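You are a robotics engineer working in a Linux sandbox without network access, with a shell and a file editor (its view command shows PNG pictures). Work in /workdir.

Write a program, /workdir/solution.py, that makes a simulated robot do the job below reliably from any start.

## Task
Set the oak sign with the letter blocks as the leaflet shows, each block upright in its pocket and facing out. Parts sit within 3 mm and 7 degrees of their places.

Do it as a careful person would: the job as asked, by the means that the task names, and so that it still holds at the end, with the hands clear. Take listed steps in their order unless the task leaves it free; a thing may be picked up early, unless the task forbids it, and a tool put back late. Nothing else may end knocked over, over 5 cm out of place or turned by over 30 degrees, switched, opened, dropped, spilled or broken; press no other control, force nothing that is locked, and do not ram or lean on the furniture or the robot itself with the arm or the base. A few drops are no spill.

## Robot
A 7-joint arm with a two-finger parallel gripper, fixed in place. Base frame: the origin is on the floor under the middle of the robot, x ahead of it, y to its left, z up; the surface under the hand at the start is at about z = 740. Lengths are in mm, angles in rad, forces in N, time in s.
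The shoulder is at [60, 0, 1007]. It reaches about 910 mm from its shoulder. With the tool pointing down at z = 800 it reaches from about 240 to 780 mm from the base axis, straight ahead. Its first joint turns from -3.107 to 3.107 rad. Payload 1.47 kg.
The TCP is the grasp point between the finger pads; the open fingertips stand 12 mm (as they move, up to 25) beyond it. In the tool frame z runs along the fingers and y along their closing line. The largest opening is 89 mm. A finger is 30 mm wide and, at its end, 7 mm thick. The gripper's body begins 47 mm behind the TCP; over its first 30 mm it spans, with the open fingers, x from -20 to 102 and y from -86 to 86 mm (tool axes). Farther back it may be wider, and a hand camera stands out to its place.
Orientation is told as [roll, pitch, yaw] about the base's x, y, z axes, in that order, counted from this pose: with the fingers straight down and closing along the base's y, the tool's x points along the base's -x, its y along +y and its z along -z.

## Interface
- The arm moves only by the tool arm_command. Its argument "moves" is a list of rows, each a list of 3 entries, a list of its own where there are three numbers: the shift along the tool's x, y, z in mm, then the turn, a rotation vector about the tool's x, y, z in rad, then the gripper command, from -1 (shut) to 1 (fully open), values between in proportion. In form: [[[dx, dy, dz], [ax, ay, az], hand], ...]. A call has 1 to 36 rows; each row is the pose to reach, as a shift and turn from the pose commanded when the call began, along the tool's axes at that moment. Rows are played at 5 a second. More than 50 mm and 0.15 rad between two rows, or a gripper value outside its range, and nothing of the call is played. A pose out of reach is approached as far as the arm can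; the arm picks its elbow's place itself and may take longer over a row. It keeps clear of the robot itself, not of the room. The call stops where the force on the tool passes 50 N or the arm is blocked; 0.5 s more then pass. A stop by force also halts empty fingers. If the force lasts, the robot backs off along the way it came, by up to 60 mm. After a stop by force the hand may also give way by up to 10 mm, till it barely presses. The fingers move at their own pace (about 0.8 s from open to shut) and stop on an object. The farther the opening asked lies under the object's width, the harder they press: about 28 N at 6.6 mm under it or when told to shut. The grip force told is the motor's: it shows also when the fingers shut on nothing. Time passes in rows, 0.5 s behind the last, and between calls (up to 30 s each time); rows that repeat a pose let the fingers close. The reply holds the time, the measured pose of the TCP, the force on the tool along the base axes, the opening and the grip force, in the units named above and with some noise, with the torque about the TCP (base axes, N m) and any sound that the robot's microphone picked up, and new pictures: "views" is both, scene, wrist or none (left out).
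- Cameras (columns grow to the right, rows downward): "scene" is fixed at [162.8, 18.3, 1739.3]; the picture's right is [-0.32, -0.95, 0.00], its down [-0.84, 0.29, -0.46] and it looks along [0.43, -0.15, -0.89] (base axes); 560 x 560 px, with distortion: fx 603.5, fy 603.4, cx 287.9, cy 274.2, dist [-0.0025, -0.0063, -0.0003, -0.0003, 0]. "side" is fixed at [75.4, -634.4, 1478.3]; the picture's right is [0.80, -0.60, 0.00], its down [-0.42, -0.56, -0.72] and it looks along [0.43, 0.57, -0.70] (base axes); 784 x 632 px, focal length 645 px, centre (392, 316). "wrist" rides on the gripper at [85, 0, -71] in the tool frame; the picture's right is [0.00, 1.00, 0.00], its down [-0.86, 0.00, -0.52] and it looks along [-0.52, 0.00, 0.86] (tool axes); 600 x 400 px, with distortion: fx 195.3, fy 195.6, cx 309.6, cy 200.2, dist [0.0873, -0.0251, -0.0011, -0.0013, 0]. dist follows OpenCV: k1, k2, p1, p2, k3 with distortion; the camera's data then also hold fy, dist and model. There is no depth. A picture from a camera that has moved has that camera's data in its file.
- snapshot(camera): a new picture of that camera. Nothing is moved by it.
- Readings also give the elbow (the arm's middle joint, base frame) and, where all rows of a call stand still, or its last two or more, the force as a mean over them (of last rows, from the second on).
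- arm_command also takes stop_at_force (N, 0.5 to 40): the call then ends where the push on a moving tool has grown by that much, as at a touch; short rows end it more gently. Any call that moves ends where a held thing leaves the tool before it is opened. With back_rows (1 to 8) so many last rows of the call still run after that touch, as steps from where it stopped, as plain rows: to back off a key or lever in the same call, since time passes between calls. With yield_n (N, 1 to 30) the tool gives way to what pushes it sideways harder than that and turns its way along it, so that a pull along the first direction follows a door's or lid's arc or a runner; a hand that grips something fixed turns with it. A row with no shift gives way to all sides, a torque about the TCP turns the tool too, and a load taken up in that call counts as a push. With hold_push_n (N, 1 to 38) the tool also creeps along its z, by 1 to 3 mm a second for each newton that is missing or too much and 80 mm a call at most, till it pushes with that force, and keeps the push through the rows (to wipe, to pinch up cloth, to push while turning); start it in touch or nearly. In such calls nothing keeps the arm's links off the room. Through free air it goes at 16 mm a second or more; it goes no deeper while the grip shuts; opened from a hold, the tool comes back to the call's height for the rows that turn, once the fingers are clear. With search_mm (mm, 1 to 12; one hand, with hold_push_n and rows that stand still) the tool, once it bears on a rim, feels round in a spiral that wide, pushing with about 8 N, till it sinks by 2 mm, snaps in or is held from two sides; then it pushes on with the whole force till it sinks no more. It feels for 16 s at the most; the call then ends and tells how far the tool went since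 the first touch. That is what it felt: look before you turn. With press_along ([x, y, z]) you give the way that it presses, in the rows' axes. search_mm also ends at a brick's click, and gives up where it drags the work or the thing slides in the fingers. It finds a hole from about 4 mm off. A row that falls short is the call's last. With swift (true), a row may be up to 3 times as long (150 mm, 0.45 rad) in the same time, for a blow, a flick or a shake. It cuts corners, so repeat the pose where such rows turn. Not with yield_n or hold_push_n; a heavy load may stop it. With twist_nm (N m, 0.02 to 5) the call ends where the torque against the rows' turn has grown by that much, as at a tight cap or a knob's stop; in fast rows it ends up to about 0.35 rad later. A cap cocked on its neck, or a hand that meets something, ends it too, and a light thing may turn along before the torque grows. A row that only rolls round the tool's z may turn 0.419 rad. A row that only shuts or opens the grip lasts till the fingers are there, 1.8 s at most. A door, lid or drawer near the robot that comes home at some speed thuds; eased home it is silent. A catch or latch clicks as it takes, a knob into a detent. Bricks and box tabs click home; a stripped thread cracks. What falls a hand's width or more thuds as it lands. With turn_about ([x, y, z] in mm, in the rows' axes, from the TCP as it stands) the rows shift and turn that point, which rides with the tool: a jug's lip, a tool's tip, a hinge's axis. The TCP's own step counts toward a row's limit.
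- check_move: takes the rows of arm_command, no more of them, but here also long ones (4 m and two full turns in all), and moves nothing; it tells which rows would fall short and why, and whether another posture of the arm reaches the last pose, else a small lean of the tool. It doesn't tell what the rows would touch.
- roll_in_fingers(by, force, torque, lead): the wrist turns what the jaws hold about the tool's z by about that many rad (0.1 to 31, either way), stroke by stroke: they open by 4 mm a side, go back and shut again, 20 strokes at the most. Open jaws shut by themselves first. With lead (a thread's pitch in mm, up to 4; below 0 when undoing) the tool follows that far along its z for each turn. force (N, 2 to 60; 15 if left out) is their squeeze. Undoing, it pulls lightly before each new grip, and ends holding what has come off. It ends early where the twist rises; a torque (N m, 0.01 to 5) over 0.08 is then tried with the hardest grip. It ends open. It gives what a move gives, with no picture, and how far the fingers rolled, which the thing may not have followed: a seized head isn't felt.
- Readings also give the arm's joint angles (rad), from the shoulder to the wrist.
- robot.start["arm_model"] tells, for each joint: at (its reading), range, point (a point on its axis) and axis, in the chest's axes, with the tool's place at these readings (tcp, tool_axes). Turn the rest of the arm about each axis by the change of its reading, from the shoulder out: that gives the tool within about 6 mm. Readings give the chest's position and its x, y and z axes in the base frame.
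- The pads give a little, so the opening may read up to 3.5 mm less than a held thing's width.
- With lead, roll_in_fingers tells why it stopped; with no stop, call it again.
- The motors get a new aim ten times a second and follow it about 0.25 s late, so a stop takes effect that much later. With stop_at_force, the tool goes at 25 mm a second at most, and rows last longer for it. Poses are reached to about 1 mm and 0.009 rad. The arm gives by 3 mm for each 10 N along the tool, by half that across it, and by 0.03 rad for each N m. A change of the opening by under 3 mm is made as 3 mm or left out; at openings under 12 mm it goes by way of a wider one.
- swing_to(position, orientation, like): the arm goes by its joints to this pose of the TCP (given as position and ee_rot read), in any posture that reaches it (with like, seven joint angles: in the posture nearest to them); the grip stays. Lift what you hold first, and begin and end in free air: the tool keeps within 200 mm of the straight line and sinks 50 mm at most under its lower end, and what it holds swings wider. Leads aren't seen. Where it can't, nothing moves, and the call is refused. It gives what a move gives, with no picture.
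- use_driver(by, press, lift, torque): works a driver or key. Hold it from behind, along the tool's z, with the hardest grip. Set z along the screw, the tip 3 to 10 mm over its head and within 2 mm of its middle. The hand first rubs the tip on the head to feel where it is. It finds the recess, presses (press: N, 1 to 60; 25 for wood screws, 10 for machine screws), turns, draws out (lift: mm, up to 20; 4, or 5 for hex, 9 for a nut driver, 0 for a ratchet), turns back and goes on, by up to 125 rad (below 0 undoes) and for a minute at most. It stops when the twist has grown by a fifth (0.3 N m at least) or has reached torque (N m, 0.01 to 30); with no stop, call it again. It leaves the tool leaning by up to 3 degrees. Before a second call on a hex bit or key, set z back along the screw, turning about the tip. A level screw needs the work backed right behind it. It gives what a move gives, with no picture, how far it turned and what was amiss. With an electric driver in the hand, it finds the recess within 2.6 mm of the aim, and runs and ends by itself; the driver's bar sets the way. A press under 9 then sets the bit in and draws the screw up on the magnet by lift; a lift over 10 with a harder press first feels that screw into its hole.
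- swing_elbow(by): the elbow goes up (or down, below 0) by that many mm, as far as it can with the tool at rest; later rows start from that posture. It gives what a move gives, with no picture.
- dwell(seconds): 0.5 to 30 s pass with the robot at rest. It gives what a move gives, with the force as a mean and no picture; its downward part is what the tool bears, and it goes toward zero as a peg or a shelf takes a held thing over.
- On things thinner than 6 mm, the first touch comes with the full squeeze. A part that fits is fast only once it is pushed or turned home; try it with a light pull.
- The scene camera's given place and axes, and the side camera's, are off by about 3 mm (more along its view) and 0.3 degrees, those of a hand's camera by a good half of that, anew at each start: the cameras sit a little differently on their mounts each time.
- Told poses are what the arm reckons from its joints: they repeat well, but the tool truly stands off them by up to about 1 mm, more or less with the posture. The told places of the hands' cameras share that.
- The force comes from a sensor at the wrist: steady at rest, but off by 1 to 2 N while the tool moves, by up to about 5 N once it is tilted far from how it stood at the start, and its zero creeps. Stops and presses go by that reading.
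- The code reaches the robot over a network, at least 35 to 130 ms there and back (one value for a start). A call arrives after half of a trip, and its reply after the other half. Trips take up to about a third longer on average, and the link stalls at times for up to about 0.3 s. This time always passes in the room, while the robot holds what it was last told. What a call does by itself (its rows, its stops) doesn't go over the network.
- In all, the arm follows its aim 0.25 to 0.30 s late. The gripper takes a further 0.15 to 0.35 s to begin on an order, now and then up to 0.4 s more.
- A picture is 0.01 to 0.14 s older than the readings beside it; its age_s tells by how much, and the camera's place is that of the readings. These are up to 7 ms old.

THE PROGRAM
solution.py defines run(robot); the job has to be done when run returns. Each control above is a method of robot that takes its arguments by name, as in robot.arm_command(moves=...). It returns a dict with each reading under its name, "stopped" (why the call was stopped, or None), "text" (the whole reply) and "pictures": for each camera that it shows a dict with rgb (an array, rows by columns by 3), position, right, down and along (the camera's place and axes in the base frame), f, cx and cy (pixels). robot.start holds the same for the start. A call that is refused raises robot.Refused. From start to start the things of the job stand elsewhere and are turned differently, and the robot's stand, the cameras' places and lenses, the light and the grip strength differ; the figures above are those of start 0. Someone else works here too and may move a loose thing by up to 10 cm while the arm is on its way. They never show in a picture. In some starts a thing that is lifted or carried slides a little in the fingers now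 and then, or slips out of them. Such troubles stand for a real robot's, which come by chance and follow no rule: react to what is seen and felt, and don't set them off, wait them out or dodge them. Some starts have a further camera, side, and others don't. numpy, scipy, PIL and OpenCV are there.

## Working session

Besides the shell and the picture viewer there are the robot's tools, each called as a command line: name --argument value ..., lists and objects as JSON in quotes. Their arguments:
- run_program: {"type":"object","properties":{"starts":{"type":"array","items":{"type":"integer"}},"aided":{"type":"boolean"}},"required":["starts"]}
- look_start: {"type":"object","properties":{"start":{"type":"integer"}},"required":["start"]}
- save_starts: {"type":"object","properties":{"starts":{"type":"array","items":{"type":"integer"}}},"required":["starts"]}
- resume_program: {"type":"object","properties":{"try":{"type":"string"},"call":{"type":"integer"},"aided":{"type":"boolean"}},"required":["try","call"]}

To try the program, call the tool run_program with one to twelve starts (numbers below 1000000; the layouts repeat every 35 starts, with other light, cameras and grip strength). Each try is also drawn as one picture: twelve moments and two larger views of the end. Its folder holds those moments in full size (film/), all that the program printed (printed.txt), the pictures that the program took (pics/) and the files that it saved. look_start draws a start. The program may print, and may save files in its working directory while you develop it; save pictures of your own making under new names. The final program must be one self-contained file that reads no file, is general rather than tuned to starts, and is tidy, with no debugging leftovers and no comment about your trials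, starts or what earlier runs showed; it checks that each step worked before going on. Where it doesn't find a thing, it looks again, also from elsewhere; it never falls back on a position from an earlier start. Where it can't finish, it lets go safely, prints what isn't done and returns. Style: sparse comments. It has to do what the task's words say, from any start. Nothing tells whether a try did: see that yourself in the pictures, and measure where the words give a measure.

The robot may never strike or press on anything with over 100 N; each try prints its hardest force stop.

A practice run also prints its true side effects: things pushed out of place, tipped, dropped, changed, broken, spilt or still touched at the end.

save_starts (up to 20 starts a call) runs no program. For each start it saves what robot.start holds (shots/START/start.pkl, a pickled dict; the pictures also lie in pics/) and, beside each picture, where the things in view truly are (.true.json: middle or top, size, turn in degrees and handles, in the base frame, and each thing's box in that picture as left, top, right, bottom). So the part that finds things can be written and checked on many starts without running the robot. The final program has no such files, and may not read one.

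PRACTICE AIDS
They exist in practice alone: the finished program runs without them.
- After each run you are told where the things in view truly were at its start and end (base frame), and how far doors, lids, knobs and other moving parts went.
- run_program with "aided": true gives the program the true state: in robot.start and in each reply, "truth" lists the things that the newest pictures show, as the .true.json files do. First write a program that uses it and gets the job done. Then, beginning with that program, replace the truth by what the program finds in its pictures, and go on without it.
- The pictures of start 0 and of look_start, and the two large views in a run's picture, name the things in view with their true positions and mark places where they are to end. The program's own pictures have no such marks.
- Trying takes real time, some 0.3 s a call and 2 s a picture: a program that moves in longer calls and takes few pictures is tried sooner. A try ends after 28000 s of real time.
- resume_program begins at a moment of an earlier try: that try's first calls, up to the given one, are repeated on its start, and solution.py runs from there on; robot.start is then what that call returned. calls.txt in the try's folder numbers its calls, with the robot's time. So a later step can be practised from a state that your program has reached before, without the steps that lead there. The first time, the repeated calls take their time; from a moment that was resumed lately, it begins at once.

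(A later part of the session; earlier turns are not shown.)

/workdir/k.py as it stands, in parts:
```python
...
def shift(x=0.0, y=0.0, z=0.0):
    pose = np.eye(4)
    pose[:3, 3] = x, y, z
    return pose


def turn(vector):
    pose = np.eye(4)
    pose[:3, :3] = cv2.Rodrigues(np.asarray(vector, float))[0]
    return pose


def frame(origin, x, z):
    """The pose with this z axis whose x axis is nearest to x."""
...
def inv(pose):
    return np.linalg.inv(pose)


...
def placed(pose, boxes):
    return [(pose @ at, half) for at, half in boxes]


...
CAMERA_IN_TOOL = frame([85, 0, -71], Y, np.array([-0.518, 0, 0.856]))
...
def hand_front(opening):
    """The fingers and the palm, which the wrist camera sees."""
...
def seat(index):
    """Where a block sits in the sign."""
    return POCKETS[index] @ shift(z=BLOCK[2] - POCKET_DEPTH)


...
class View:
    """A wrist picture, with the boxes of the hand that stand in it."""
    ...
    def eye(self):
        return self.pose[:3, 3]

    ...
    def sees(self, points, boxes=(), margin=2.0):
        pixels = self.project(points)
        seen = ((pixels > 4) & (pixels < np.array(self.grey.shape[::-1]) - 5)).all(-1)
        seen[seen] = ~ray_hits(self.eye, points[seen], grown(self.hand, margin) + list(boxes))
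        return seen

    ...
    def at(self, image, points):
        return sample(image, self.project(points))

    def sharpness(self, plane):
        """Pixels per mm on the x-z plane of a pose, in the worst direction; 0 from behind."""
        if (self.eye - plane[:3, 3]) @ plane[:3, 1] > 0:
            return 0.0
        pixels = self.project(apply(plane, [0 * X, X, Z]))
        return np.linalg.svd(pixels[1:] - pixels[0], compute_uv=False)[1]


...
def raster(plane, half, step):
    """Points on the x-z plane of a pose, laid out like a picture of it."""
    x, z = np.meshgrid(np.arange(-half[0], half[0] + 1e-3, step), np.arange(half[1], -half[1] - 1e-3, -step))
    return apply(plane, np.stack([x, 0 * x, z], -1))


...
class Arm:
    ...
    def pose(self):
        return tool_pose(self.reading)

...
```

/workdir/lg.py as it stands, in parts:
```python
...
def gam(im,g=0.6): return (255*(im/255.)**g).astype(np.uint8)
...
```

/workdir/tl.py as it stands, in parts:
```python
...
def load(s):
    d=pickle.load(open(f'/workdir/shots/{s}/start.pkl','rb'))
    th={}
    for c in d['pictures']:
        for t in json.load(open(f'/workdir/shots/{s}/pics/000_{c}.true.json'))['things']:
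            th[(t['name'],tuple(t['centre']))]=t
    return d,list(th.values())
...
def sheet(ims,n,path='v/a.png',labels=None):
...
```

View /workdir/v/a.png

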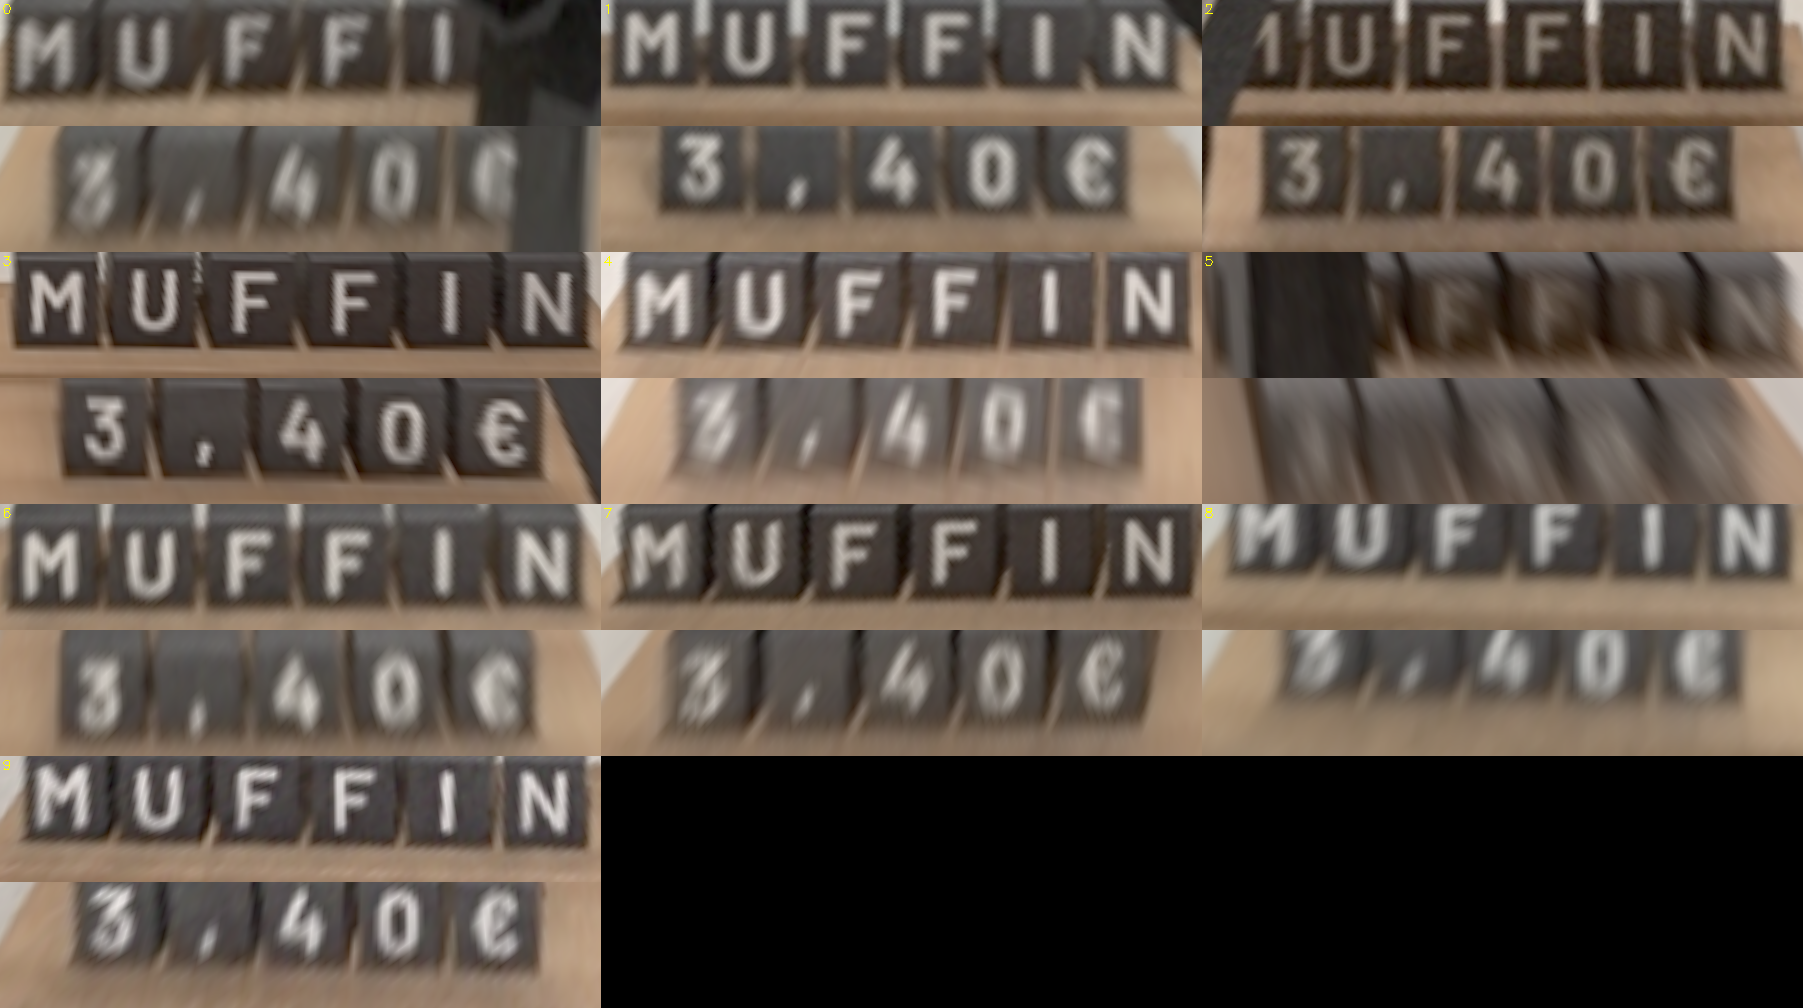

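```bash
cd /workdir && cat > faces.py <<'E'
from lg import *
import json,sys
ims=[]
for l in open(sys.argv[2]):
    s,rest=l.split(':')
    if len(sys.argv)>3 and s not in sys.argv[3:]: continue
    v=np.array([[float(x) for x in p.split()] for p in rest.split(';')])
    sign=shift(*v[0,:2],740)@turn(Z*np.radians(v[0,3]))@shift(y=1); c=[]
    for f in sorted(glob.glob('runs/%s_start%s/pics/*wrist.png'%(sys.argv[1],s)))[-13:]:
        d=json.load(open(f[:-4]+'.json')); d['rgb']=cv2.imread(f)[...,::-1]; w=View(d,[],np.eye(4))
        w.hand=placed(w.pose@inv(CAMERA_IN_TOOL),hand_front(18)); c.append((w,d))
    for w,d in c:
        if w.sharpness(sign@shift(0,26,87))>0.08 and w.sees(np.array([(sign@seat(p))[:3,3] for p in range(11)])).sum()>3:
            rows=[np.stack([w.at(d['rgb'][...,i],raster(sign@shift(0,y,z),(120,25),0.6)) for i in range(3)],-1) for y,z in ((26,87),(-44,43))]
            ims.append(gam(np.vstack(rows))); print(s,end=' ')
sheet(ims,3)
E
python faces.py 014 e14.txt 1016 6044; python -c "print([(s,s%35) for s in (3516,3523,3529,3530,3532,3517,3511,3520,3528,3531,3533,3534)])"
```

```text
1016 6044 [(3516, 16), (3523, 23), (3529, 29), (3530, 30), (3532, 32), (3517, 17), (3511, 11), (3520, 20), (3528, 28), (3531, 31), (3533, 33), (3534, 34)]
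```

View /workdir/v/a.png

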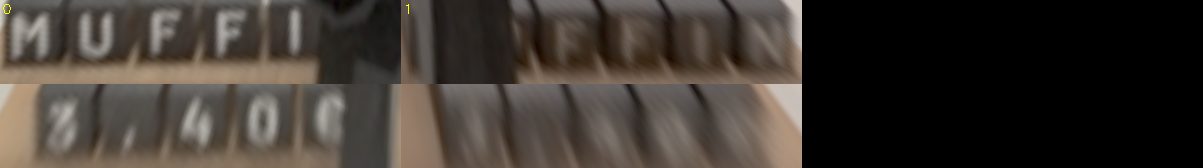

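run_program --starts '[3516,3523,3529,3530,3532,3517,3511,3520,3528,3531,3533,3534]'

```text
start 3516: the program ran to its end; ended at 815 s after 448 calls; force stops 0; side effects: none; picture: runs/015_start3516/film.png
truly, at the start (base frame, mm): oak sign base middle [577.0, -3.0, 777.0], turned 1.0 degrees; letter block middle [696.0, -137.0, 763.0], turned 168.0 degrees; letter block middle [463.0, 143.0, 763.0], turned -49.0 degrees; letter block middle [502.0, 377.0, 763.0], turned -141.0 degrees; letter block middle [524.0, -296.0, 763.0], turned 137.0 degrees; letter block middle [716.0, 273.0, 763.0], turned 15.0 degrees; letter block middle [549.0, -103.0, 763.0], turned 44.0 degrees; letter block middle [620.0, 164.0, 763.0], turned 174.0 degrees; letter block middle [426.0, -324.0, 763.0], turned -163.0 degrees; letter block middle [562.0, -205.0, 763.0], turned -37.0 degrees; letter block middle [614.0, -445.0, 763.0], turned 136.0 degrees; letter block middle [427.0, -466.0, 763.0], turned 35.0 degrees
truly, at the end (base frame, mm): oak sign base middle [577.0, -3.0, 777.0], turned 1.0 degrees; letter block middle [479.0, 31.0, 827.0], turned 1.0 degrees; letter block middle [517.0, 32.0, 827.0], turned 1.0 degrees; letter block middle [556.0, 33.0, 827.0], turned 1.0 degrees; letter block middle [595.0, 33.0, 827.0], turned 1.0 degrees; letter block middle [634.0, 34.0, 827.0], turned 1.0 degrees; letter block middle [674.0, 34.0, 827.0], turned 1.0 degrees; letter block middle [499.0, -39.0, 783.0], turned 1.0 degrees; letter block middle [539.0, -38.0, 783.0], turned 1.0 degrees; letter block middle [578.0, -37.0, 783.0], turned 1.0 degrees; letter block middle [617.0, -37.0, 783.0], turned 1.0 degrees; letter block middle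 [656.0, -36.0, 783.0], turned 1.0 degrees

start 3523: the program ran to its end; ended at 772 s after 405 calls; force stops 0; side effects: none; picture: runs/015_start3523/film.png
truly, at the start (base frame, mm): oak sign base middle [472.0, 68.0, 777.0], turned 62.0 degrees; letter block middle [749.0, 83.0, 763.0], turned 50.0 degrees; letter block middle [746.0, 167.0, 763.0], turned 0.0 degrees; letter block middle [603.0, 339.0, 763.0], turned -60.0 degrees; letter block middle [540.0, -291.0, 763.0], turned 145.0 degrees; letter block middle [626.0, 178.0, 763.0], turned 78.0 degrees; letter block middle [614.0, -337.0, 763.0], turned -89.0 degrees; letter block middle [653.0, 394.0, 763.0], turned -180.0 degrees; letter block middle [723.0, -25.0, 763.0], turned -108.0 degrees; letter block middle [544.0, 351.0, 763.0], turned -129.0 degrees; letter block middle [631.0, -4.0, 763.0], turned 32.0 degrees; letter block middle [599.0, -457.0, 763.0], turned -80.0 degrees
truly, at the end (base frame, mm): oak sign base middle [472.0, 68.0, 777.0], turned 62.0 degrees; letter block middle [393.0, -2.0, 827.0], turned 62.0 degrees; letter block middle [413.0, 33.0, 827.0], turned 62.0 degrees; letter block middle [450.0, 102.0, 827.0], turned 62.0 degrees; letter block middle [431.0, 67.0, 827.0], turned 61.0 degrees; letter block middle [468.0, 136.0, 827.0], turned 62.0 degrees; letter block middle [486.0, 171.0, 827.0], turned 62.0 degrees; letter block middle [465.0, -17.0, 783.0], turned 62.0 degrees; letter block middle [484.0, 18.0, 783.0], turned 62.0 degrees; letter block middle [502.0, 52.0, 783.0], turned 62.0 degrees; letter block middle [520.0, 87.0, 783.0], turned 62.0 degrees; letter block middle [539.0, 121.0, 783.0], turned 62.0 degrees

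start 3529: the program ran to its end; ended at 877 s after 493 calls; force stops 0; side effects: none; picture: runs/015_start3529/film.png
truly, at the start (base frame, mm): oak sign base middle [594.0, -18.0, 777.0], turned 176.0 degrees; letter block middle [759.0, -152.0, 763.0], turned 35.0 degrees; letter block middle [732.0, 157.0, 763.0], turned 127.0 degrees; letter block middle [560.0, 319.0, 763.0], turned 6.0 degrees; letter block middle [631.0, -183.0, 763.0], turned -97.0 degrees; letter block middle [759.0, 232.0, 763.0], turned 33.0 degrees; letter block middle [544.0, -389.0, 763.0], turned 24.0 degrees; letter block middle [472.0, 157.0, 763.0], turned 80.0 degrees; letter block middle [771.0, -103.0, 763.0], turned -27.0 degrees; letter block middle [633.0, 157.0, 763.0], turned 125.0 degrees; letter block middle [829.0, -234.0, 763.0], turned 96.0 degrees; letter block middle [698.0, -334.0, 763.0], turned -19.0 degrees
truly, at the end (base frame, mm): oak sign base middle [594.0, -18.0, 777.0], turned 176.0 degrees; letter block middle [688.0, -61.0, 827.0], turned 176.0 degrees; letter block middle [649.0, -58.0, 827.0], turned 176.0 degrees; letter block middle [611.0, -55.0, 827.0], turned 176.0 degrees; letter block middle [571.0, -52.0, 827.0], turned 176.0 degrees; letter block middle [532.0, -50.0, 827.0], turned 176.0 degrees; letter block middle [493.0, -47.0, 827.0], turned 176.0 degrees; letter block middle [674.0, 10.0, 783.0], turned 176.0 degrees; letter block middle [635.0, 13.0, 783.0], turned 176.0 degrees; letter block middle [597.0, 16.0, 783.0], turned 176.0 degrees; letter block middle [557.0, 19.0, 783.0], turned 176.0 degrees; letter block middle [518.0, 22.0, 783.0], turned 176.0 degrees

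start 3530: the program ran to its end; ended at 682 s after 395 calls; force stops 0; side effects: none; picture: runs/015_start3530/film.png
truly, at the start (base frame, mm): oak sign base middle [590.0, 0.0, 777.0], turned -90.0 degrees; letter block middle [600.0, -185.0, 763.0], turned -171.0 degrees; letter block middle [474.0, 90.0, 763.0], turned 22.0 degrees; letter block middle [684.0, 255.0, 763.0], turned 162.0 degrees; letter block middle [412.0, -128.0, 763.0], turned -162.0 degrees; letter block middle [589.0, 180.0, 763.0], turned -63.0 degrees; letter block middle [688.0, -318.0, 763.0], turned 57.0 degrees; letter block middle [574.0, 283.0, 763.0], turned 34.0 degrees; letter block middle [776.0, -252.0, 763.0], turned -45.0 degrees; letter block middle [565.0, 366.0, 763.0], turned 65.0 degrees; letter block middle [619.0, -356.0, 763.0], turned 33.0 degrees; letter block middle [457.0, -45.0, 763.0], turned -149.0 degrees
truly, at the end (base frame, mm): oak sign base middle [590.0, 0.0, 777.0], turned -90.0 degrees; letter block middle [626.0, 98.0, 827.0], turned -90.0 degrees; letter block middle [626.0, 58.0, 827.0], turned -89.0 degrees; letter block middle [626.0, -19.0, 827.0], turned -90.0 degrees; letter block middle [626.0, 20.0, 827.0], turned -90.0 degrees; letter block middle [626.0, -58.0, 827.0], turned -90.0 degrees; letter block middle [626.0, -98.0, 827.0], turned -90.0 degrees; letter block middle [556.0, 78.0, 783.0], turned -90.0 degrees; letter block middle [556.0, 39.0, 783.0], turned -90.0 degrees; letter block middle [556.0, 0.0, 783.0], turned -90.0 degrees; letter block middle [556.0, -39.0, 783.0], turned -90.0 degrees; letter block middle [556.0, -78.0, 783.0], turned -90.0 degrees

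start 3532: the program ran to its end; ended at 718 s after 388 calls; force stops 0; side effects: none; picture: runs/015_start3532/film.png
truly, at the start (base frame, mm): oak sign base middle [593.0, 92.0, 777.0], turned -26.0 degrees; letter block middle [712.0, -319.0, 763.0], turned 116.0 degrees; letter block middle [470.0, 413.0, 763.0], turned 18.0 degrees; letter block middle [411.0, 485.0, 763.0], turned 176.0 degrees; letter block middle [537.0, -193.0, 763.0], turned 133.0 degrees; letter block middle [571.0, 296.0, 763.0], turned 36.0 degrees; letter block middle [392.0, -5.0, 763.0], turned 123.0 degrees; letter block middle [475.0, 247.0, 763.0], turned -25.0 degrees; letter block middle [613.0, -247.0, 763.0], turned -145.0 degrees; letter block middle [752.0, 373.0, 763.0], turned 179.0 degrees; letter block middle [703.0, -112.0, 763.0], turned -129.0 degrees; letter block middle [443.0, -111.0, 763.0], turned 173.0 degrees
truly, at the end (base frame, mm): oak sign base middle [593.0, 92.0, 777.0], turned -26.0 degrees; letter block middle [521.0, 168.0, 827.0], turned -26.0 degrees; letter block middle [557.0, 150.0, 827.0], turned -26.0 degrees; letter block middle [627.0, 116.0, 827.0], turned -26.0 degrees; letter block middle [592.0, 133.0, 827.0], turned -26.0 degrees; letter block middle [662.0, 99.0, 827.0], turned -26.0 degrees; letter block middle [697.0, 82.0, 827.0], turned -26.0 degrees; letter block middle [508.0, 96.0, 783.0], turned -26.0 degrees; letter block middle [543.0, 79.0, 783.0], turned -26.0 degrees; letter block middle [578.0, 62.0, 783.0], turned -26.0 degrees; letter block middle [613.0, 45.0, 783.0], turned -26.0 degrees; letter block middle [648.0, 28.0, 783.0], turned -25.0 degrees

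start 3517: the program ran to its end; ended at 1351 s after 755 calls; force stops 0; side effects: none; picture: runs/015_start3517/film.png
truly, at the start (base frame, mm): oak sign base middle [646.0, 10.0, 777.0], turned -91.0 degrees; letter block middle [508.0, -133.0, 763.0], turned 38.0 degrees; letter block middle [431.0, 75.0, 763.0], turned 23.0 degrees; letter block middle [318.0, 287.0, 763.0], turned 48.0 degrees; letter block middle [442.0, -157.0, 763.0], turned -35.0 degrees; letter block middle [540.0, 416.0, 763.0], turned -142.0 degrees; letter block middle [543.0, -266.0, 763.0], turned -114.0 degrees; letter block middle [481.0, 340.0, 763.0], turned 71.0 degrees; letter block middle [783.0, -285.0, 763.0], turned -134.0 degrees; letter block middle [567.0, 372.0, 763.0], turned 177.0 degrees; letter block middle [542.0, 13.0, 763.0], turned 57.0 degrees; letter block middle [673.0, -192.0, 763.0], turned 113.0 degrees
truly, at the end (base frame, mm): oak sign base middle [646.0, 10.0, 777.0], turned -91.0 degrees; letter block middle [684.0, 107.0, 827.0], turned -91.0 degrees; letter block middle [683.0, 68.0, 827.0], turned -91.0 degrees; letter block middle [682.0, 29.0, 827.0], turned -91.0 degrees; letter block middle [682.0, -9.0, 827.0], turned -91.0 degrees; letter block middle [680.0, -48.0, 827.0], turned -91.0 degrees; letter block middle [680.0, -88.0, 827.0], turned -91.0 degrees; letter block middle [613.0, 89.0, 783.0], turned -91.0 degrees; letter block middle [613.0, 50.0, 783.0], turned -91.0 degrees; letter block middle [612.0, 11.0, 783.0], turned -91.0 degrees; letter block middle [611.0, -28.0, 783.0], turned -91.0 degrees; letter block middle [611.0, -67.0, 783.0], turned -91.0 degrees
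Looking again: a block slipped out of the fingers
Looking again: a block is not where it was
Looking again: a block slipped out of the fingers
Looking again: a block slipped out of the fingers
Looking again: a block slipped out of the fingers
Looking again: a block slipped out of the fingers

start 3511: the program ran to its end; ended at 813 s after 445 calls; force stops 0; side effects: none; picture: runs/015_start3511/film.png
truly, at the start (base frame, mm): oak sign base middle [426.0, 167.0, 777.0], turned -167.0 degrees; letter block middle [603.0, -96.0, 763.0], turned -87.0 degrees; letter block middle [579.0, 363.0, 763.0], turned -47.0 degrees; letter block middle [539.0, 463.0, 763.0], turned -80.0 degrees; letter block middle [587.0, -47.0, 763.0], turned -153.0 degrees; letter block middle [523.0, 579.0, 763.0], turned 52.0 degrees; letter block middle [670.0, -155.0, 763.0], turned -127.0 degrees; letter block middle [684.0, 443.0, 763.0], turned 125.0 degrees; letter block middle [454.0, -232.0, 763.0], turned 69.0 degrees; letter block middle [532.0, -29.0, 763.0], turned -60.0 degrees; letter block middle [476.0, -106.0, 763.0], turned 155.0 degrees; letter block middle [810.0, -118.0, 763.0], turned -21.0 degrees
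truly, at the end (base frame, mm): oak sign base middle [426.0, 167.0, 777.0], turned -167.0 degrees; letter block middle [529.0, 155.0, 827.0], turned -167.0 degrees; letter block middle [491.0, 146.0, 827.0], turned -167.0 degrees; letter block middle [452.0, 137.0, 827.0], turned -167.0 degrees; letter block middle [415.0, 128.0, 827.0], turned -167.0 degrees; letter block middle [377.0, 120.0, 827.0], turned -167.0 degrees; letter block middle [339.0, 111.0, 827.0], turned -167.0 degrees; letter block middle [495.0, 218.0, 783.0], turned -167.0 degrees; letter block middle [457.0, 209.0, 783.0], turned -167.0 degrees; letter block middle [418.0, 200.0, 783.0], turned -167.0 degrees; letter block middle [380.0, 192.0, 783.0], turned -167.0 degrees; letter block middle [342.0, 183.0, 783.0], turned -167.0 degrees

start 3520: the program ran to its end; ended at 821 s after 481 calls; force stops 0; side effects: none; picture: runs/015_start3520/film.png
truly, at the start (base frame, mm): oak sign base middle [587.0, 10.0, 777.0], turned 18.0 degrees; letter block middle [704.0, -221.0, 763.0], turned 20.0 degrees; letter block middle [597.0, 462.0, 763.0], turned -79.0 degrees; letter block middle [711.0, 175.0, 763.0], turned 38.0 degrees; letter block middle [644.0, -322.0, 763.0], turned 62.0 degrees; letter block middle [830.0, 305.0, 763.0], turned 83.0 degrees; letter block middle [739.0, -120.0, 763.0], turned -77.0 degrees; letter block middle [771.0, 102.0, 763.0], turned -21.0 degrees; letter block middle [645.0, -420.0, 763.0], turned 54.0 degrees; letter block middle [662.0, 307.0, 763.0], turned -158.0 degrees; letter block middle [596.0, -172.0, 763.0], turned -119.0 degrees; letter block middle [836.0, -290.0, 763.0], turned 140.0 degrees
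truly, at the end (base frame, mm): oak sign base middle [587.0, 10.0, 777.0], turned 18.0 degrees; letter block middle [483.0, 14.0, 827.0], turned 18.0 degrees; letter block middle [520.0, 27.0, 827.0], turned 18.0 degrees; letter block middle [558.0, 39.0, 827.0], turned 18.0 degrees; letter block middle [595.0, 51.0, 827.0], turned 18.0 degrees; letter block middle [631.0, 63.0, 827.0], turned 18.0 degrees; letter block middle [669.0, 75.0, 827.0], turned 18.0 degrees; letter block middle [524.0, -46.0, 783.0], turned 18.0 degrees; letter block middle [561.0, -34.0, 783.0], turned 18.0 degrees; letter block middle [598.0, -22.0, 783.0], turned 18.0 degrees; letter block middle [635.0, -10.0, 783.0], turned 18.0 degrees; letter block middle [672.0, 2.0, 783.0], turned 18.0 degrees

start 3528: the program ran to its end; ended at 762 s after 421 calls; force stops 0; side effects: none; picture: runs/015_start3528/film.png
truly, at the start (base frame, mm): oak sign base middle [675.0, 48.0, 777.0], turned -81.0 degrees; letter block middle [710.0, -170.0, 763.0], turned -171.0 degrees; letter block middle [455.0, 254.0, 763.0], turned 129.0 degrees; letter block middle [563.0, 79.0, 763.0], turned -94.0 degrees; letter block middle [534.0, -67.0, 763.0], turned 111.0 degrees; letter block middle [627.0, 330.0, 763.0], turned -176.0 degrees; letter block middle [682.0, -289.0, 763.0], turned 135.0 degrees; letter block middle [730.0, 233.0, 763.0], turned -49.0 degrees; letter block middle [657.0, -227.0, 763.0], turned -48.0 degrees; letter block middle [651.0, 226.0, 763.0], turned -77.0 degrees; letter block middle [733.0, -323.0, 763.0], turned -102.0 degrees; letter block middle [830.0, -397.0, 763.0], turned 77.0 degrees
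truly, at the end (base frame, mm): oak sign base middle [675.0, 48.0, 777.0], turned -81.0 degrees; letter block middle [696.0, 150.0, 827.0], turned -81.0 degrees; letter block middle [702.0, 111.0, 827.0], turned -81.0 degrees; letter block middle [708.0, 73.0, 827.0], turned -81.0 degrees; letter block middle [714.0, 34.0, 827.0], turned -81.0 degrees; letter block middle [720.0, -4.0, 827.0], turned -81.0 degrees; letter block middle [726.0, -43.0, 827.0], turned -81.0 degrees; letter block middle [629.0, 120.0, 783.0], turned -81.0 degrees; letter block middle [635.0, 81.0, 783.0], turned -81.0 degrees; letter block middle [641.0, 43.0, 783.0], turned -81.0 degrees; letter block middle [648.0, 4.0, 783.0], turned -81.0 degrees; letter block middle [654.0, -35.0, 783.0], turned -81.0 degrees

start 3531: the program ran to its end; ended at 825 s after 458 calls; force stops 0; side effects: none; picture: runs/015_start3531/film.png
truly, at the start (base frame, mm): oak sign base middle [548.0, 107.0, 777.0], turned -1.0 degrees; letter block middle [673.0, 214.0, 763.0], turned 24.0 degrees; letter block middle [773.0, 346.0, 763.0], turned 99.0 degrees; letter block middle [490.0, 231.0, 763.0], turned -43.0 degrees; letter block middle [613.0, -182.0, 763.0], turned -122.0 degrees; letter block middle [560.0, 299.0, 763.0], turned 104.0 degrees; letter block middle [666.0, -157.0, 763.0], turned 125.0 degrees; letter block middle [540.0, 410.0, 763.0], turned 177.0 degrees; letter block middle [533.0, -16.0, 763.0], turned 3.0 degrees; letter block middle [687.0, 328.0, 763.0], turned 103.0 degrees; letter block middle [748.0, 80.0, 763.0], turned -52.0 degrees; letter block middle [879.0, -166.0, 763.0], turned 165.0 degrees
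truly, at the end (base frame, mm): oak sign base middle [548.0, 107.0, 777.0], turned -1.0 degrees; letter block middle [450.0, 144.0, 827.0], turned -1.0 degrees; letter block middle [489.0, 143.0, 827.0], turned -1.0 degrees; letter block middle [528.0, 144.0, 827.0], turned -1.0 degrees; letter block middle [568.0, 143.0, 827.0], turned 0.0 degrees; letter block middle [607.0, 143.0, 827.0], turned -1.0 degrees; letter block middle [645.0, 142.0, 827.0], turned 0.0 degrees; letter block middle [469.0, 74.0, 783.0], turned 0.0 degrees; letter block middle [508.0, 74.0, 783.0], turned 0.0 degrees; letter block middle [547.0, 73.0, 783.0], turned 0.0 degrees; letter block middle [586.0, 73.0, 783.0], turned -1.0 degrees; letter block middle [626.0, 73.0, 783.0], turned -1.0 degrees

start 3533: the program ran to its end; ended at 788 s after 434 calls; force stops 0; side effects: none; picture: runs/015_start3533/film.png
truly, at the start (base frame, mm): oak sign base middle [662.0, -120.0, 777.0], turned -97.0 degrees; letter block middle [460.0, -116.0, 763.0], turned 23.0 degrees; letter block middle [477.0, 84.0, 763.0], turned -27.0 degrees; letter block middle [720.0, 190.0, 763.0], turned -88.0 degrees; letter block middle [538.0, -404.0, 763.0], turned 122.0 degrees; letter block middle [853.0, 74.0, 763.0], turned 1.0 degrees; letter block middle [619.0, -383.0, 763.0], turned 14.0 degrees; letter block middle [843.0, 152.0, 763.0], turned -89.0 degrees; letter block middle [677.0, -300.0, 763.0], turned 79.0 degrees; letter block middle [460.0, 255.0, 763.0], turned -7.0 degrees; letter block middle [761.0, -480.0, 763.0], turned 37.0 degrees; letter block middle [526.0, -207.0, 763.0], turned 26.0 degrees
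truly, at the end (base frame, mm): oak sign base middle [662.0, -120.0, 777.0], turned -97.0 degrees; letter block middle [709.0, -27.0, 827.0], turned -97.0 degrees; letter block middle [704.0, -66.0, 827.0], turned -97.0 degrees; letter block middle [699.0, -105.0, 827.0], turned -97.0 degrees; letter block middle [694.0, -143.0, 827.0], turned -97.0 degrees; letter block middle [690.0, -182.0, 827.0], turned -97.0 degrees; letter block middle [685.0, -222.0, 827.0], turned -97.0 degrees; letter block middle [638.0, -38.0, 783.0], turned -97.0 degrees; letter block middle [632.0, -77.0, 783.0], turned -97.0 degrees; letter block middle [628.0, -115.0, 783.0], turned -97.0 degrees; letter block middle [623.0, -155.0, 783.0], turned -97.0 degrees; letter block middle [618.0, -194.0, 783.0], turned -97.0 degrees

start 3534: the program ran to its end; ended at 828 s after 460 calls; force stops 0; side effects: none; picture: runs/015_start3534/film.png
truly, at the start (base frame, mm): oak sign base middle [519.0, 30.0, 777.0], turned -4.0 degrees; letter block middle [525.0, -327.0, 763.0], turned 3.0 degrees; letter block middle [722.0, 55.0, 763.0], turned -9.0 degrees; letter block middle [571.0, 189.0, 763.0], turned 123.0 degrees; letter block middle [603.0, -345.0, 763.0], turned 140.0 degrees; letter block middle [716.0, 336.0, 763.0], turned -104.0 degrees; letter block middle [614.0, -132.0, 763.0], turned -94.0 degrees; letter block middle [436.0, 157.0, 763.0], turned -60.0 degrees; letter block middle [426.0, -139.0, 763.0], turned 125.0 degrees; letter block middle [658.0, 304.0, 763.0], turned -171.0 degrees; letter block middle [724.0, -4.0, 763.0], turned -16.0 degrees; letter block middle [813.0, -280.0, 763.0], turned -103.0 degrees
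truly, at the end (base frame, mm): oak sign base middle [519.0, 30.0, 777.0], turned -4.0 degrees; letter block middle [424.0, 72.0, 827.0], turned -4.0 degrees; letter block middle [463.0, 70.0, 827.0], turned -4.0 degrees; letter block middle [541.0, 64.0, 827.0], turned -4.0 degrees; letter block middle [502.0, 67.0, 827.0], turned -4.0 degrees; letter block middle [579.0, 62.0, 827.0], turned -4.0 degrees; letter block middle [619.0, 59.0, 827.0], turned -4.0 degrees; letter block middle [438.0, 1.0, 783.0], turned -4.0 degrees; letter block middle [477.0, -1.0, 783.0], turned -4.0 degrees; letter block middle [517.0, -4.0, 783.0], turned -4.0 degrees; letter block middle [555.0, -7.0, 783.0], turned -4.0 degrees; letter block middle [594.0, -9.0, 783.0], turned -4.0 degrees
Looking again: stopped in row 2: the arm was blocked; the commanded pose is now the measured one
```

```bash
cd /workdir && head -3 runs/015_start3534/calls.txt | cut -c1-250; grep -n -B8 -A4 "blocked" runs/015_start3534/calls.txt | cut -c1-260; grep -l "blocked" runs/*/calls.txt runs/*/log.txt 2>/dev/null; ls runs/015_start3534/film
```

```text
1 0.9 s arm_command
2 2.6 s arm_command
3 6.2 s swing_to
00_0s.png
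01_26s.png
02_53s.png
03_116s.png
04_149s.png
05_188s.png
06_233s.png
07_299s.png
08_378s.png
09_541s.png
10_674s.png
11_828s.png
```

```bash
cd /workdir && cat > t28.py <<'E'
from lg import *
import json,sys
d='runs/015_start3534/'
C=[l.split() for l in open(d+'calls.txt')]; S=[c for c in C if c[3]=='snapshot']
fs=sorted(glob.glob(d+'pics/*wrist.json'))[-len(S):]
P=[]
for f in fs:
    j=json.load(open(f)); P.append(frame(j['position'],np.array(j['right']),np.array(j['along']))@inv(CAMERA_IN_TOOL))
sv=[i for i,p in enumerate(P) if abs(p[2,3]-1080)<5]; print(sv)
i=sv[7]
for k_ in range(i-5,i+2): print(k_,fs[k_][-14:],S[k_],P[k_][:3,3].round(),P[k_][:3,2].round(2))
print([' '.join(c) for c in C[int(S[i-1][0])-1:int(S[i][0])]])
E
python t28.py
```

```text
[0, 1, 2, 3, 4, 5, 6, 47, 48, 49, 50, 51, 52, 53, 86, 87, 88, 89, 90, 91, 92]
42 246_wrist.json ['211', '412.5', 's', 'snapshot'] [550.  -7. 861.] [ 0.18 -0.01 -0.98]
43 251_wrist.json ['216', '419.6', 's', 'snapshot'] [ 791. -275.  839.] [ 0.48 -0.12 -0.87]
44 254_wrist.json ['218', '422.6', 's', 'snapshot'] [ 801. -278.  791.] [ 0.49 -0.11 -0.87]
45 265_wrist.json ['229', '437.7', 's', 'snapshot'] [ 474. -146.  853.] [ 0.47 -0.16 -0.87]
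46 269_wrist.json ['233', '444.7', 's', 'snapshot'] [ 464. -143.  840.] [ 0.47 -0.16 -0.87]
47 276_wrist.json ['239', '451.6', 's', 'snapshot'] [ 421. -215. 1081.] [ 0.49 -0.29 -0.82]
48 281_wrist.json ['244', '457.4', 's', 'snapshot'] [ 617. -226. 1081.] [ 0.27 -0.11 -0.96]
['233 444.7 s snapshot', '234 446.3 s arm_command', '235 447.2 s arm_command', '236 449.5 s arm_command', '237 450.4 s swing_to', '238 451.5 s arm_command', '239 451.6 s snapshot']
```

```bash
cd /workdir && cp solution.py final_a.py && sed -n 217,233p runs/015_start3534/calls.txt && cat > solution.py <<'E'
import cv2
def run(robot):
    print(robot.start['text'][:900])
    for c in ('scene','side'):
        try: cv2.imwrite('dbg_%s.png'%c, robot.snapshot(camera=c)['pictures'][c]['rgb'][...,::-1])
        except robot.Refused: pass
    r=robot.dwell(seconds=1); print(r['position'],r['joint angles'],r['ft_force'])
E
```

```text
217 422.6 s arm_command
218 422.6 s snapshot
219 424.5 s arm_command
220 426.0 s arm_command
221 426.9 s arm_command
222 430.7 s arm_command
223 431.8 s swing_to
224 433.3 s arm_command
225 434.6 s arm_command
226 435.6 s arm_command
227 436.6 s swing_to
228 437.7 s arm_command
229 437.7 s snapshot
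230 441.5 s arm_command
231 443.0 s arm_command
232 444.7 s arm_command
233 444.7 s snapshot
```

resume_program --try "015_start3534" --call 224

```text
start 3534: the program ran to its end; ended at 435 s after 3 calls; force stops 0; side effects: sign block is still touched; sign block does not stay where it was left; picture: runs/016_start3534/film.png
truly, at the start (base frame, mm): oak sign base middle [519.0, 30.0, 777.0], turned -4.0 degrees; letter block middle [525.0, -327.0, 763.0], turned 3.0 degrees; letter block middle [722.0, 55.0, 763.0], turned -9.0 degrees; letter block middle [571.0, 189.0, 763.0], turned 123.0 degrees; letter block middle [603.0, -345.0, 763.0], turned 140.0 degrees; letter block middle [716.0, 336.0, 763.0], turned -104.0 degrees; letter block middle [614.0, -132.0, 763.0], turned -94.0 degrees; letter block middle [436.0, 157.0, 763.0], turned -60.0 degrees; letter block middle [426.0, -139.0, 763.0], turned 125.0 degrees; letter block middle [658.0, 304.0, 763.0], turned -171.0 degrees; letter block middle [724.0, -4.0, 763.0], turned -16.0 degrees; letter block middle [813.0, -280.0, 763.0], turned -103.0 degrees
truly, at the end (base frame, mm): oak sign base middle [519.0, 30.0, 777.0], turned -4.0 degrees; letter block middle [525.0, -327.0, 763.0], turned 3.0 degrees; letter block middle [722.0, 55.0, 763.0], turned -9.0 degrees; letter block middle [571.0, 189.0, 763.0], turned 123.0 degrees; letter block middle [603.0, -345.0, 763.0], turned 140.0 degrees; letter block middle [716.0, 336.0, 763.0], turned -104.0 degrees; letter block middle [614.0, -132.0, 763.0], turned -94.0 degrees; letter block middle [438.0, 1.0, 783.0], turned -4.0 degrees; letter block middle [477.0, -1.0, 783.0], turned -4.0 degrees; letter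 block middle [517.0, -4.0, 783.0], turned -4.0 degrees; letter block middle [555.0, -7.0, 783.0], turned -4.0 degrees; letter block middle [549.0, -56.0, 864.0], turned -96.0 degrees; leaflet middle [864.0, 0.0, 873.0], turned -90.0 degrees
t: 433.3
position: [507.1, -136.7, 848.5]
ee_rot: [-0.002, 0.524, 2.841]
ft_force: [-1.9, -8.2, -14.0]
mean force: [-1.28, -2.44, -0.43]
moment: [0.45, -0.85, 0.44]
grip_width: 32.9
gripper_force: 21.7
joint angles: [-0.298, 0.016, -0.003, 2.674, -0.031, -0.072, 0.028]
elbow: [115.0, -16.8, 1298.9]
joints allow a turn about the tool's z of: [3.491, -4.014]
chest position: [1.7, -1.0, 1007.1]
chest axes: [[1.0, -0.0001, -0.0016], [0.0001, 1.0, 0.001], [0.0016, -0.001, 1.0]]
stops so far: 1
stopped in row 2: the arm was blocked; the commanded pose is now the measured one
[531.2, -77.2, 888.7] [-0.016, -0.068, -0.12, 2.648, 0.157, -0.016, -0.176] [-1.1, 2.4, 1.1]
```

```bash
cd /workdir && ls runs/016_start3534 runs/016_start3534/film; python - <<'E'
from lg import *
fs=sorted(glob.glob('runs/016_start3534/dbg_*.png'))+sorted(glob.glob('runs/016_start3534/film/*.png'))[:1]+['runs/015_start3534/pics/265_wrist.png']
sheet([cv2.resize(cv2.imread(f)[...,::-1],(640,600)) for f in fs],3)
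E
```

```text
runs/016_start3534:
calls.txt
dbg_scene.png
dbg_side.png
film
film.png
pics
printed.txt
solution.py

runs/016_start3534/film:
00_0s.png
01_19s.png
02_46s.png
03_90s.png
04_116s.png
05_141s.png
06_178s.png
07_209s.png
08_266s.png
09_316s.png
10_400s.png
11_435s.png
```

View /workdir/v/a.png

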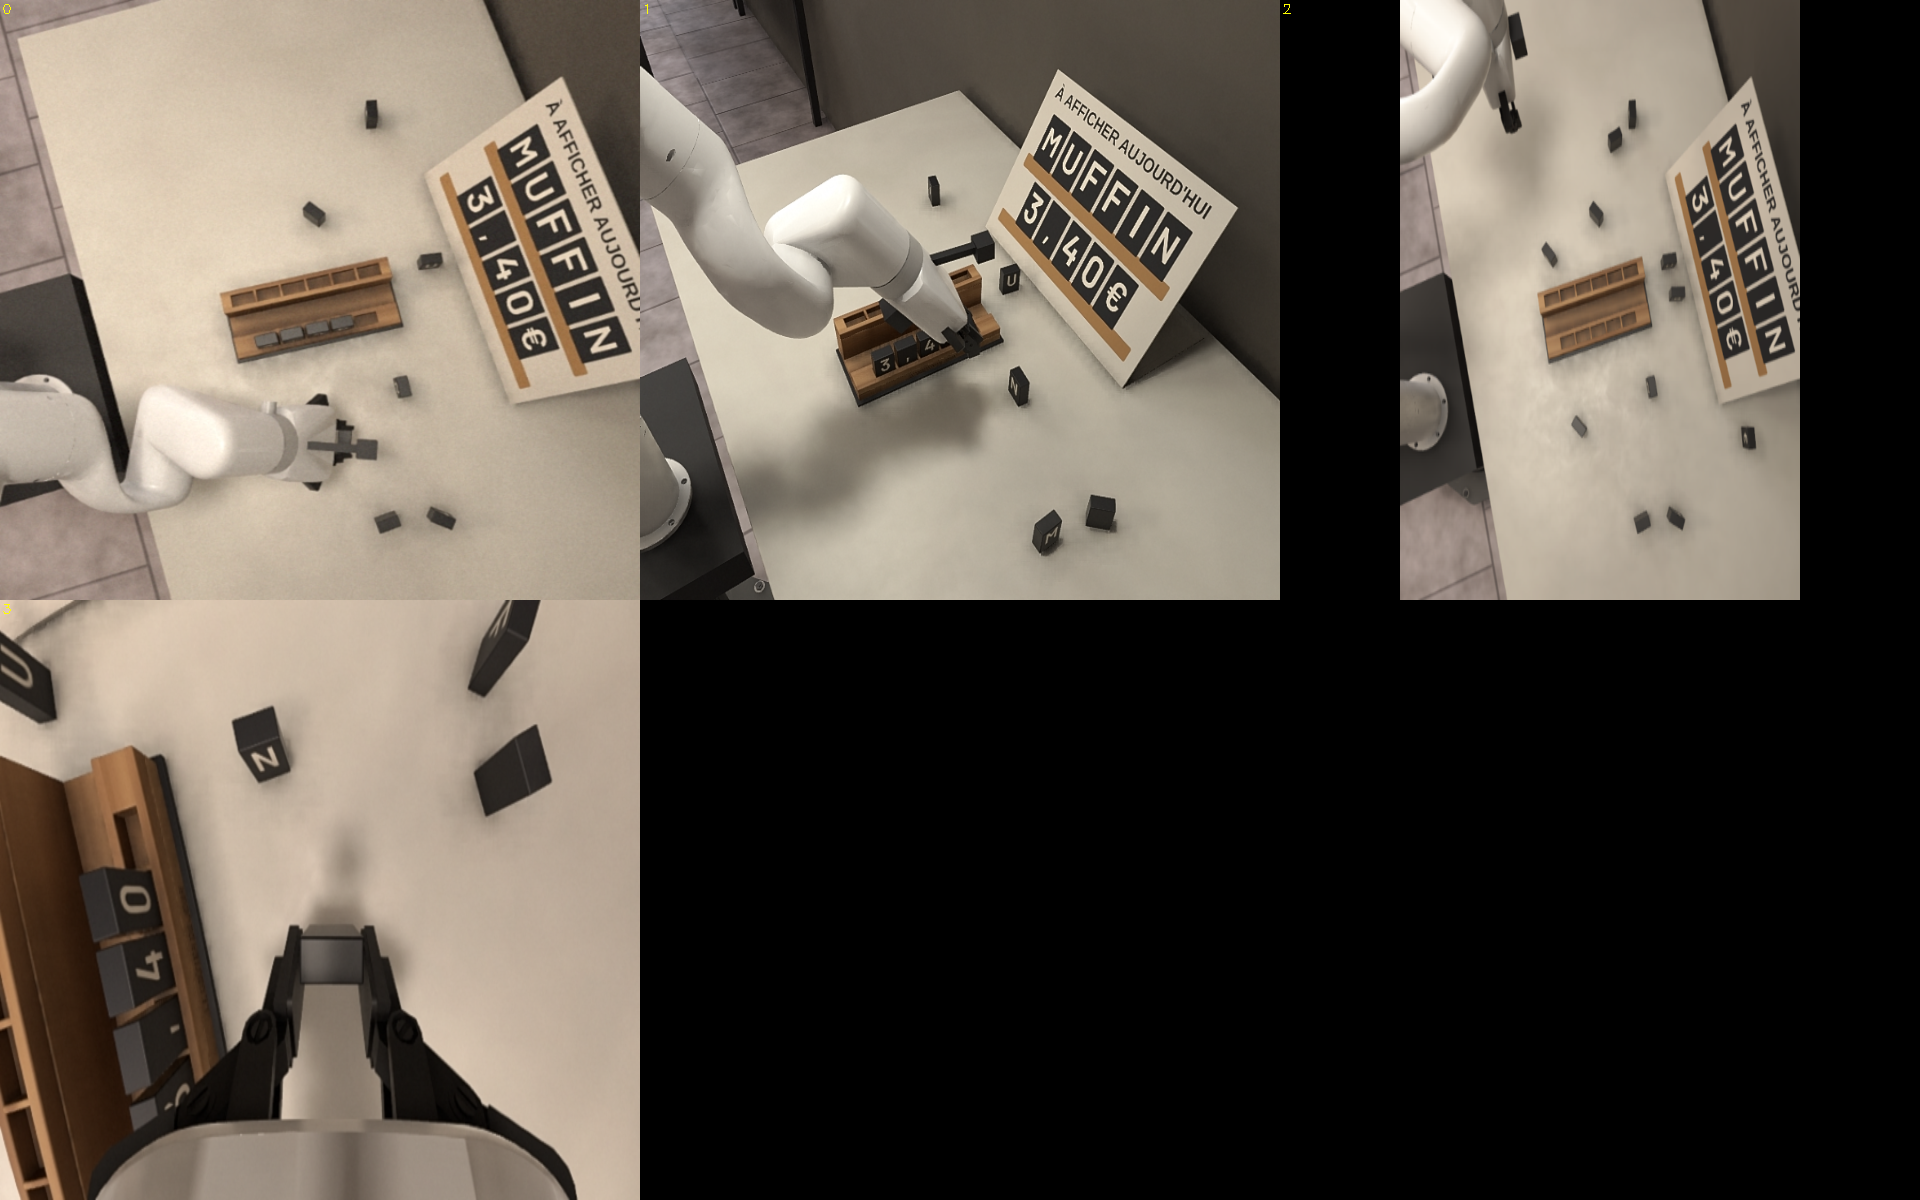

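resume_program --try "015_start3534" --call 223

```text
start 3534: the program ran to its end; ended at 434 s after 3 calls; force stops 0; side effects: sign block is still touched; picture: runs/017_start3534/film.png
truly, at the start (base frame, mm): oak sign base middle [519.0, 30.0, 777.0], turned -4.0 degrees; letter block middle [525.0, -327.0, 763.0], turned 3.0 degrees; letter block middle [722.0, 55.0, 763.0], turned -9.0 degrees; letter block middle [571.0, 189.0, 763.0], turned 123.0 degrees; letter block middle [603.0, -345.0, 763.0], turned 140.0 degrees; letter block middle [716.0, 336.0, 763.0], turned -104.0 degrees; letter block middle [614.0, -132.0, 763.0], turned -94.0 degrees; letter block middle [436.0, 157.0, 763.0], turned -60.0 degrees; letter block middle [426.0, -139.0, 763.0], turned 125.0 degrees; letter block middle [658.0, 304.0, 763.0], turned -171.0 degrees; letter block middle [724.0, -4.0, 763.0], turned -16.0 degrees; letter block middle [813.0, -280.0, 763.0], turned -103.0 degrees
truly, at the end (base frame, mm): oak sign base middle [519.0, 30.0, 777.0], turned -4.0 degrees; letter block middle [525.0, -327.0, 763.0], turned 3.0 degrees; letter block middle [722.0, 55.0, 763.0], turned -9.0 degrees; letter block middle [571.0, 189.0, 763.0], turned 123.0 degrees; letter block middle [603.0, -345.0, 763.0], turned 140.0 degrees; letter block middle [716.0, 336.0, 763.0], turned -104.0 degrees; letter block middle [614.0, -132.0, 763.0], turned -94.0 degrees; letter block middle [438.0, 1.0, 783.0], turned -4.0 degrees; letter block middle [477.0, -1.0, 783.0], turned -4.0 degrees; letter block middle [517.0, -4.0, 783.0], turned -4.0 degrees; letter block middle [555.0, -7.0, 783.0], turned -4.0 degrees; letter block middle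 [462.0, -252.0, 823.0], turned -121.0 degrees
t: 431.8
position: [480.8, -200.5, 851.6]
ee_rot: [-0.012, 0.517, 2.682]
ft_force: [-5.1, -4.1, -0.4]
moment: [0.39, -0.48, 0.3]
grip_width: 34.1
gripper_force: 22.3
joint angles: [-0.284, 0.007, -0.138, 2.667, 0.103, -0.049, -0.072]
elbow: [109.9, -21.8, 1299.9]
chest position: [-0.4, -0.4, 1006.9]
chest axes: [[1.0, -0.0001, 0.0004], [0.0001, 1.0, 0.0006], [-0.0004, -0.0006, 1.0]]
[470.9, -228.0, 853.4] [-0.374, -0.002, -0.138, 2.667, -0.002, -0.047, -0.003] [6.5, -6.3, -13.0]
```

```bash
cd /workdir && cp k.py solution.py && cat >> solution.py <<'E'


def run(robot):
    def show(tag,r): print(tag,r['t'],r['position'],r['joint angles'],r['ft_force'],(r.get('stopped') or '')[:40])
    show('start',robot.start)
    for _ in range(3): r=robot.dwell(seconds=0.5); show('dwell',r)
    q=list(r['joint angles']); q[0]+=q[2]; q[2]=0
    r=robot.swing_to(position=r['position'],orientation=r['ee_rot'],like=q); show('swing',r)
    for _ in range(6): r=robot.dwell(seconds=0.5); show('dwell',r)
E
```

```text
(no output)
```

resume_program --try "015_start3534" --call 222

```text
start 3534: the program ran to its end; ended at 441 s after 10 calls; force stops 0; side effects: sign block is still touched; picture: runs/018_start3534/film.png
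truly, at the start (base frame, mm): oak sign base middle [519.0, 30.0, 777.0], turned -4.0 degrees; letter block middle [525.0, -327.0, 763.0], turned 3.0 degrees; letter block middle [722.0, 55.0, 763.0], turned -9.0 degrees; letter block middle [571.0, 189.0, 763.0], turned 123.0 degrees; letter block middle [603.0, -345.0, 763.0], turned 140.0 degrees; letter block middle [716.0, 336.0, 763.0], turned -104.0 degrees; letter block middle [614.0, -132.0, 763.0], turned -94.0 degrees; letter block middle [436.0, 157.0, 763.0], turned -60.0 degrees; letter block middle [426.0, -139.0, 763.0], turned 125.0 degrees; letter block middle [658.0, 304.0, 763.0], turned -171.0 degrees; letter block middle [724.0, -4.0, 763.0], turned -16.0 degrees; letter block middle [813.0, -280.0, 763.0], turned -103.0 degrees
truly, at the end (base frame, mm): oak sign base middle [519.0, 30.0, 777.0], turned -4.0 degrees; letter block middle [525.0, -327.0, 763.0], turned 3.0 degrees; letter block middle [722.0, 55.0, 763.0], turned -9.0 degrees; letter block middle [571.0, 189.0, 763.0], turned 123.0 degrees; letter block middle [603.0, -345.0, 763.0], turned 140.0 degrees; letter block middle [716.0, 336.0, 763.0], turned -104.0 degrees; letter block middle [614.0, -132.0, 763.0], turned -94.0 degrees; letter block middle [438.0, 1.0, 783.0], turned -4.0 degrees; letter block middle [477.0, -1.0, 783.0], turned -4.0 degrees; letter block middle [517.0, -4.0, 783.0], turned -4.0 degrees; letter block middle [555.0, -7.0, 783.0], turned -4.0 degrees; letter block middle [459.0, -211.0, 838.0], turned -119.0 degrees
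start 430.7 [484.2, -199.8, 850.6] [-0.271, 0.019, -0.168, 2.662, 0.003, -0.061, 0.002] [0.2, -1.6, -0.2] 
dwell 431.8 [485.9, -190.2, 855.3] [-0.276, 0.002, -0.127, 2.667, 0.094, -0.052, -0.066] [0.2, 6.2, 3.2] 
dwell 432.9 [523.0, -119.3, 855.0] [-0.248, 0.03, -0.024, 2.637, -0.068, -0.058, 0.061] [19.4, 31.4, 2.2] 
dwell 433.7 [474.2, -219.1, 856.2] [-0.393, -0.009, -0.108, 2.669, -0.04, -0.045, 0.038] [11.6, 7.1, -4.7] the arm was blocked; the commanded pose 
swing 434.8 [450.1, -242.8, 860.2] [-0.274, -0.031, -0.293, 2.686, -0.068, -0.038, 0.054] [-20.6, -22.6, 6.5] 
dwell 436.0 [450.5, -253.3, 840.9] [-0.428, 0.03, -0.204, 2.67, -0.276, -0.073, 0.241] [5.3, -18.1, -6.9] the arm was blocked; the commanded pose 
dwell 437.0 [453.7, -217.5, 857.5] [-0.298, -0.04, -0.251, 2.721, -0.169, -0.077, 0.126] [13.1, 26.1, 8.0] 
dwell 438.1 [447.5, -205.5, 864.3] [-0.194, -0.089, -0.318, 2.751, -0.037, -0.056, 0.017] [5.9, 37.8, 15.5] 
dwell 439.2 [437.8, -216.8, 860.2] [-0.15, -0.098, -0.38, 2.756, 0.028, -0.04, -0.04] [-4.2, 19.6, 13.4] 
dwell 440.3 [438.0, -217.0, 860.7] [-0.148, -0.099, -0.38, 2.756, 0.03, -0.038, -0.044] [-4.0, 19.0, 13.0] 
dwell 441.4 [430.1, -238.2, 851.3] [-0.18, -0.072, -0.394, 2.742, 0.014, -0.031, -0.024] [-13.6, -6.2, 3.0]
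```

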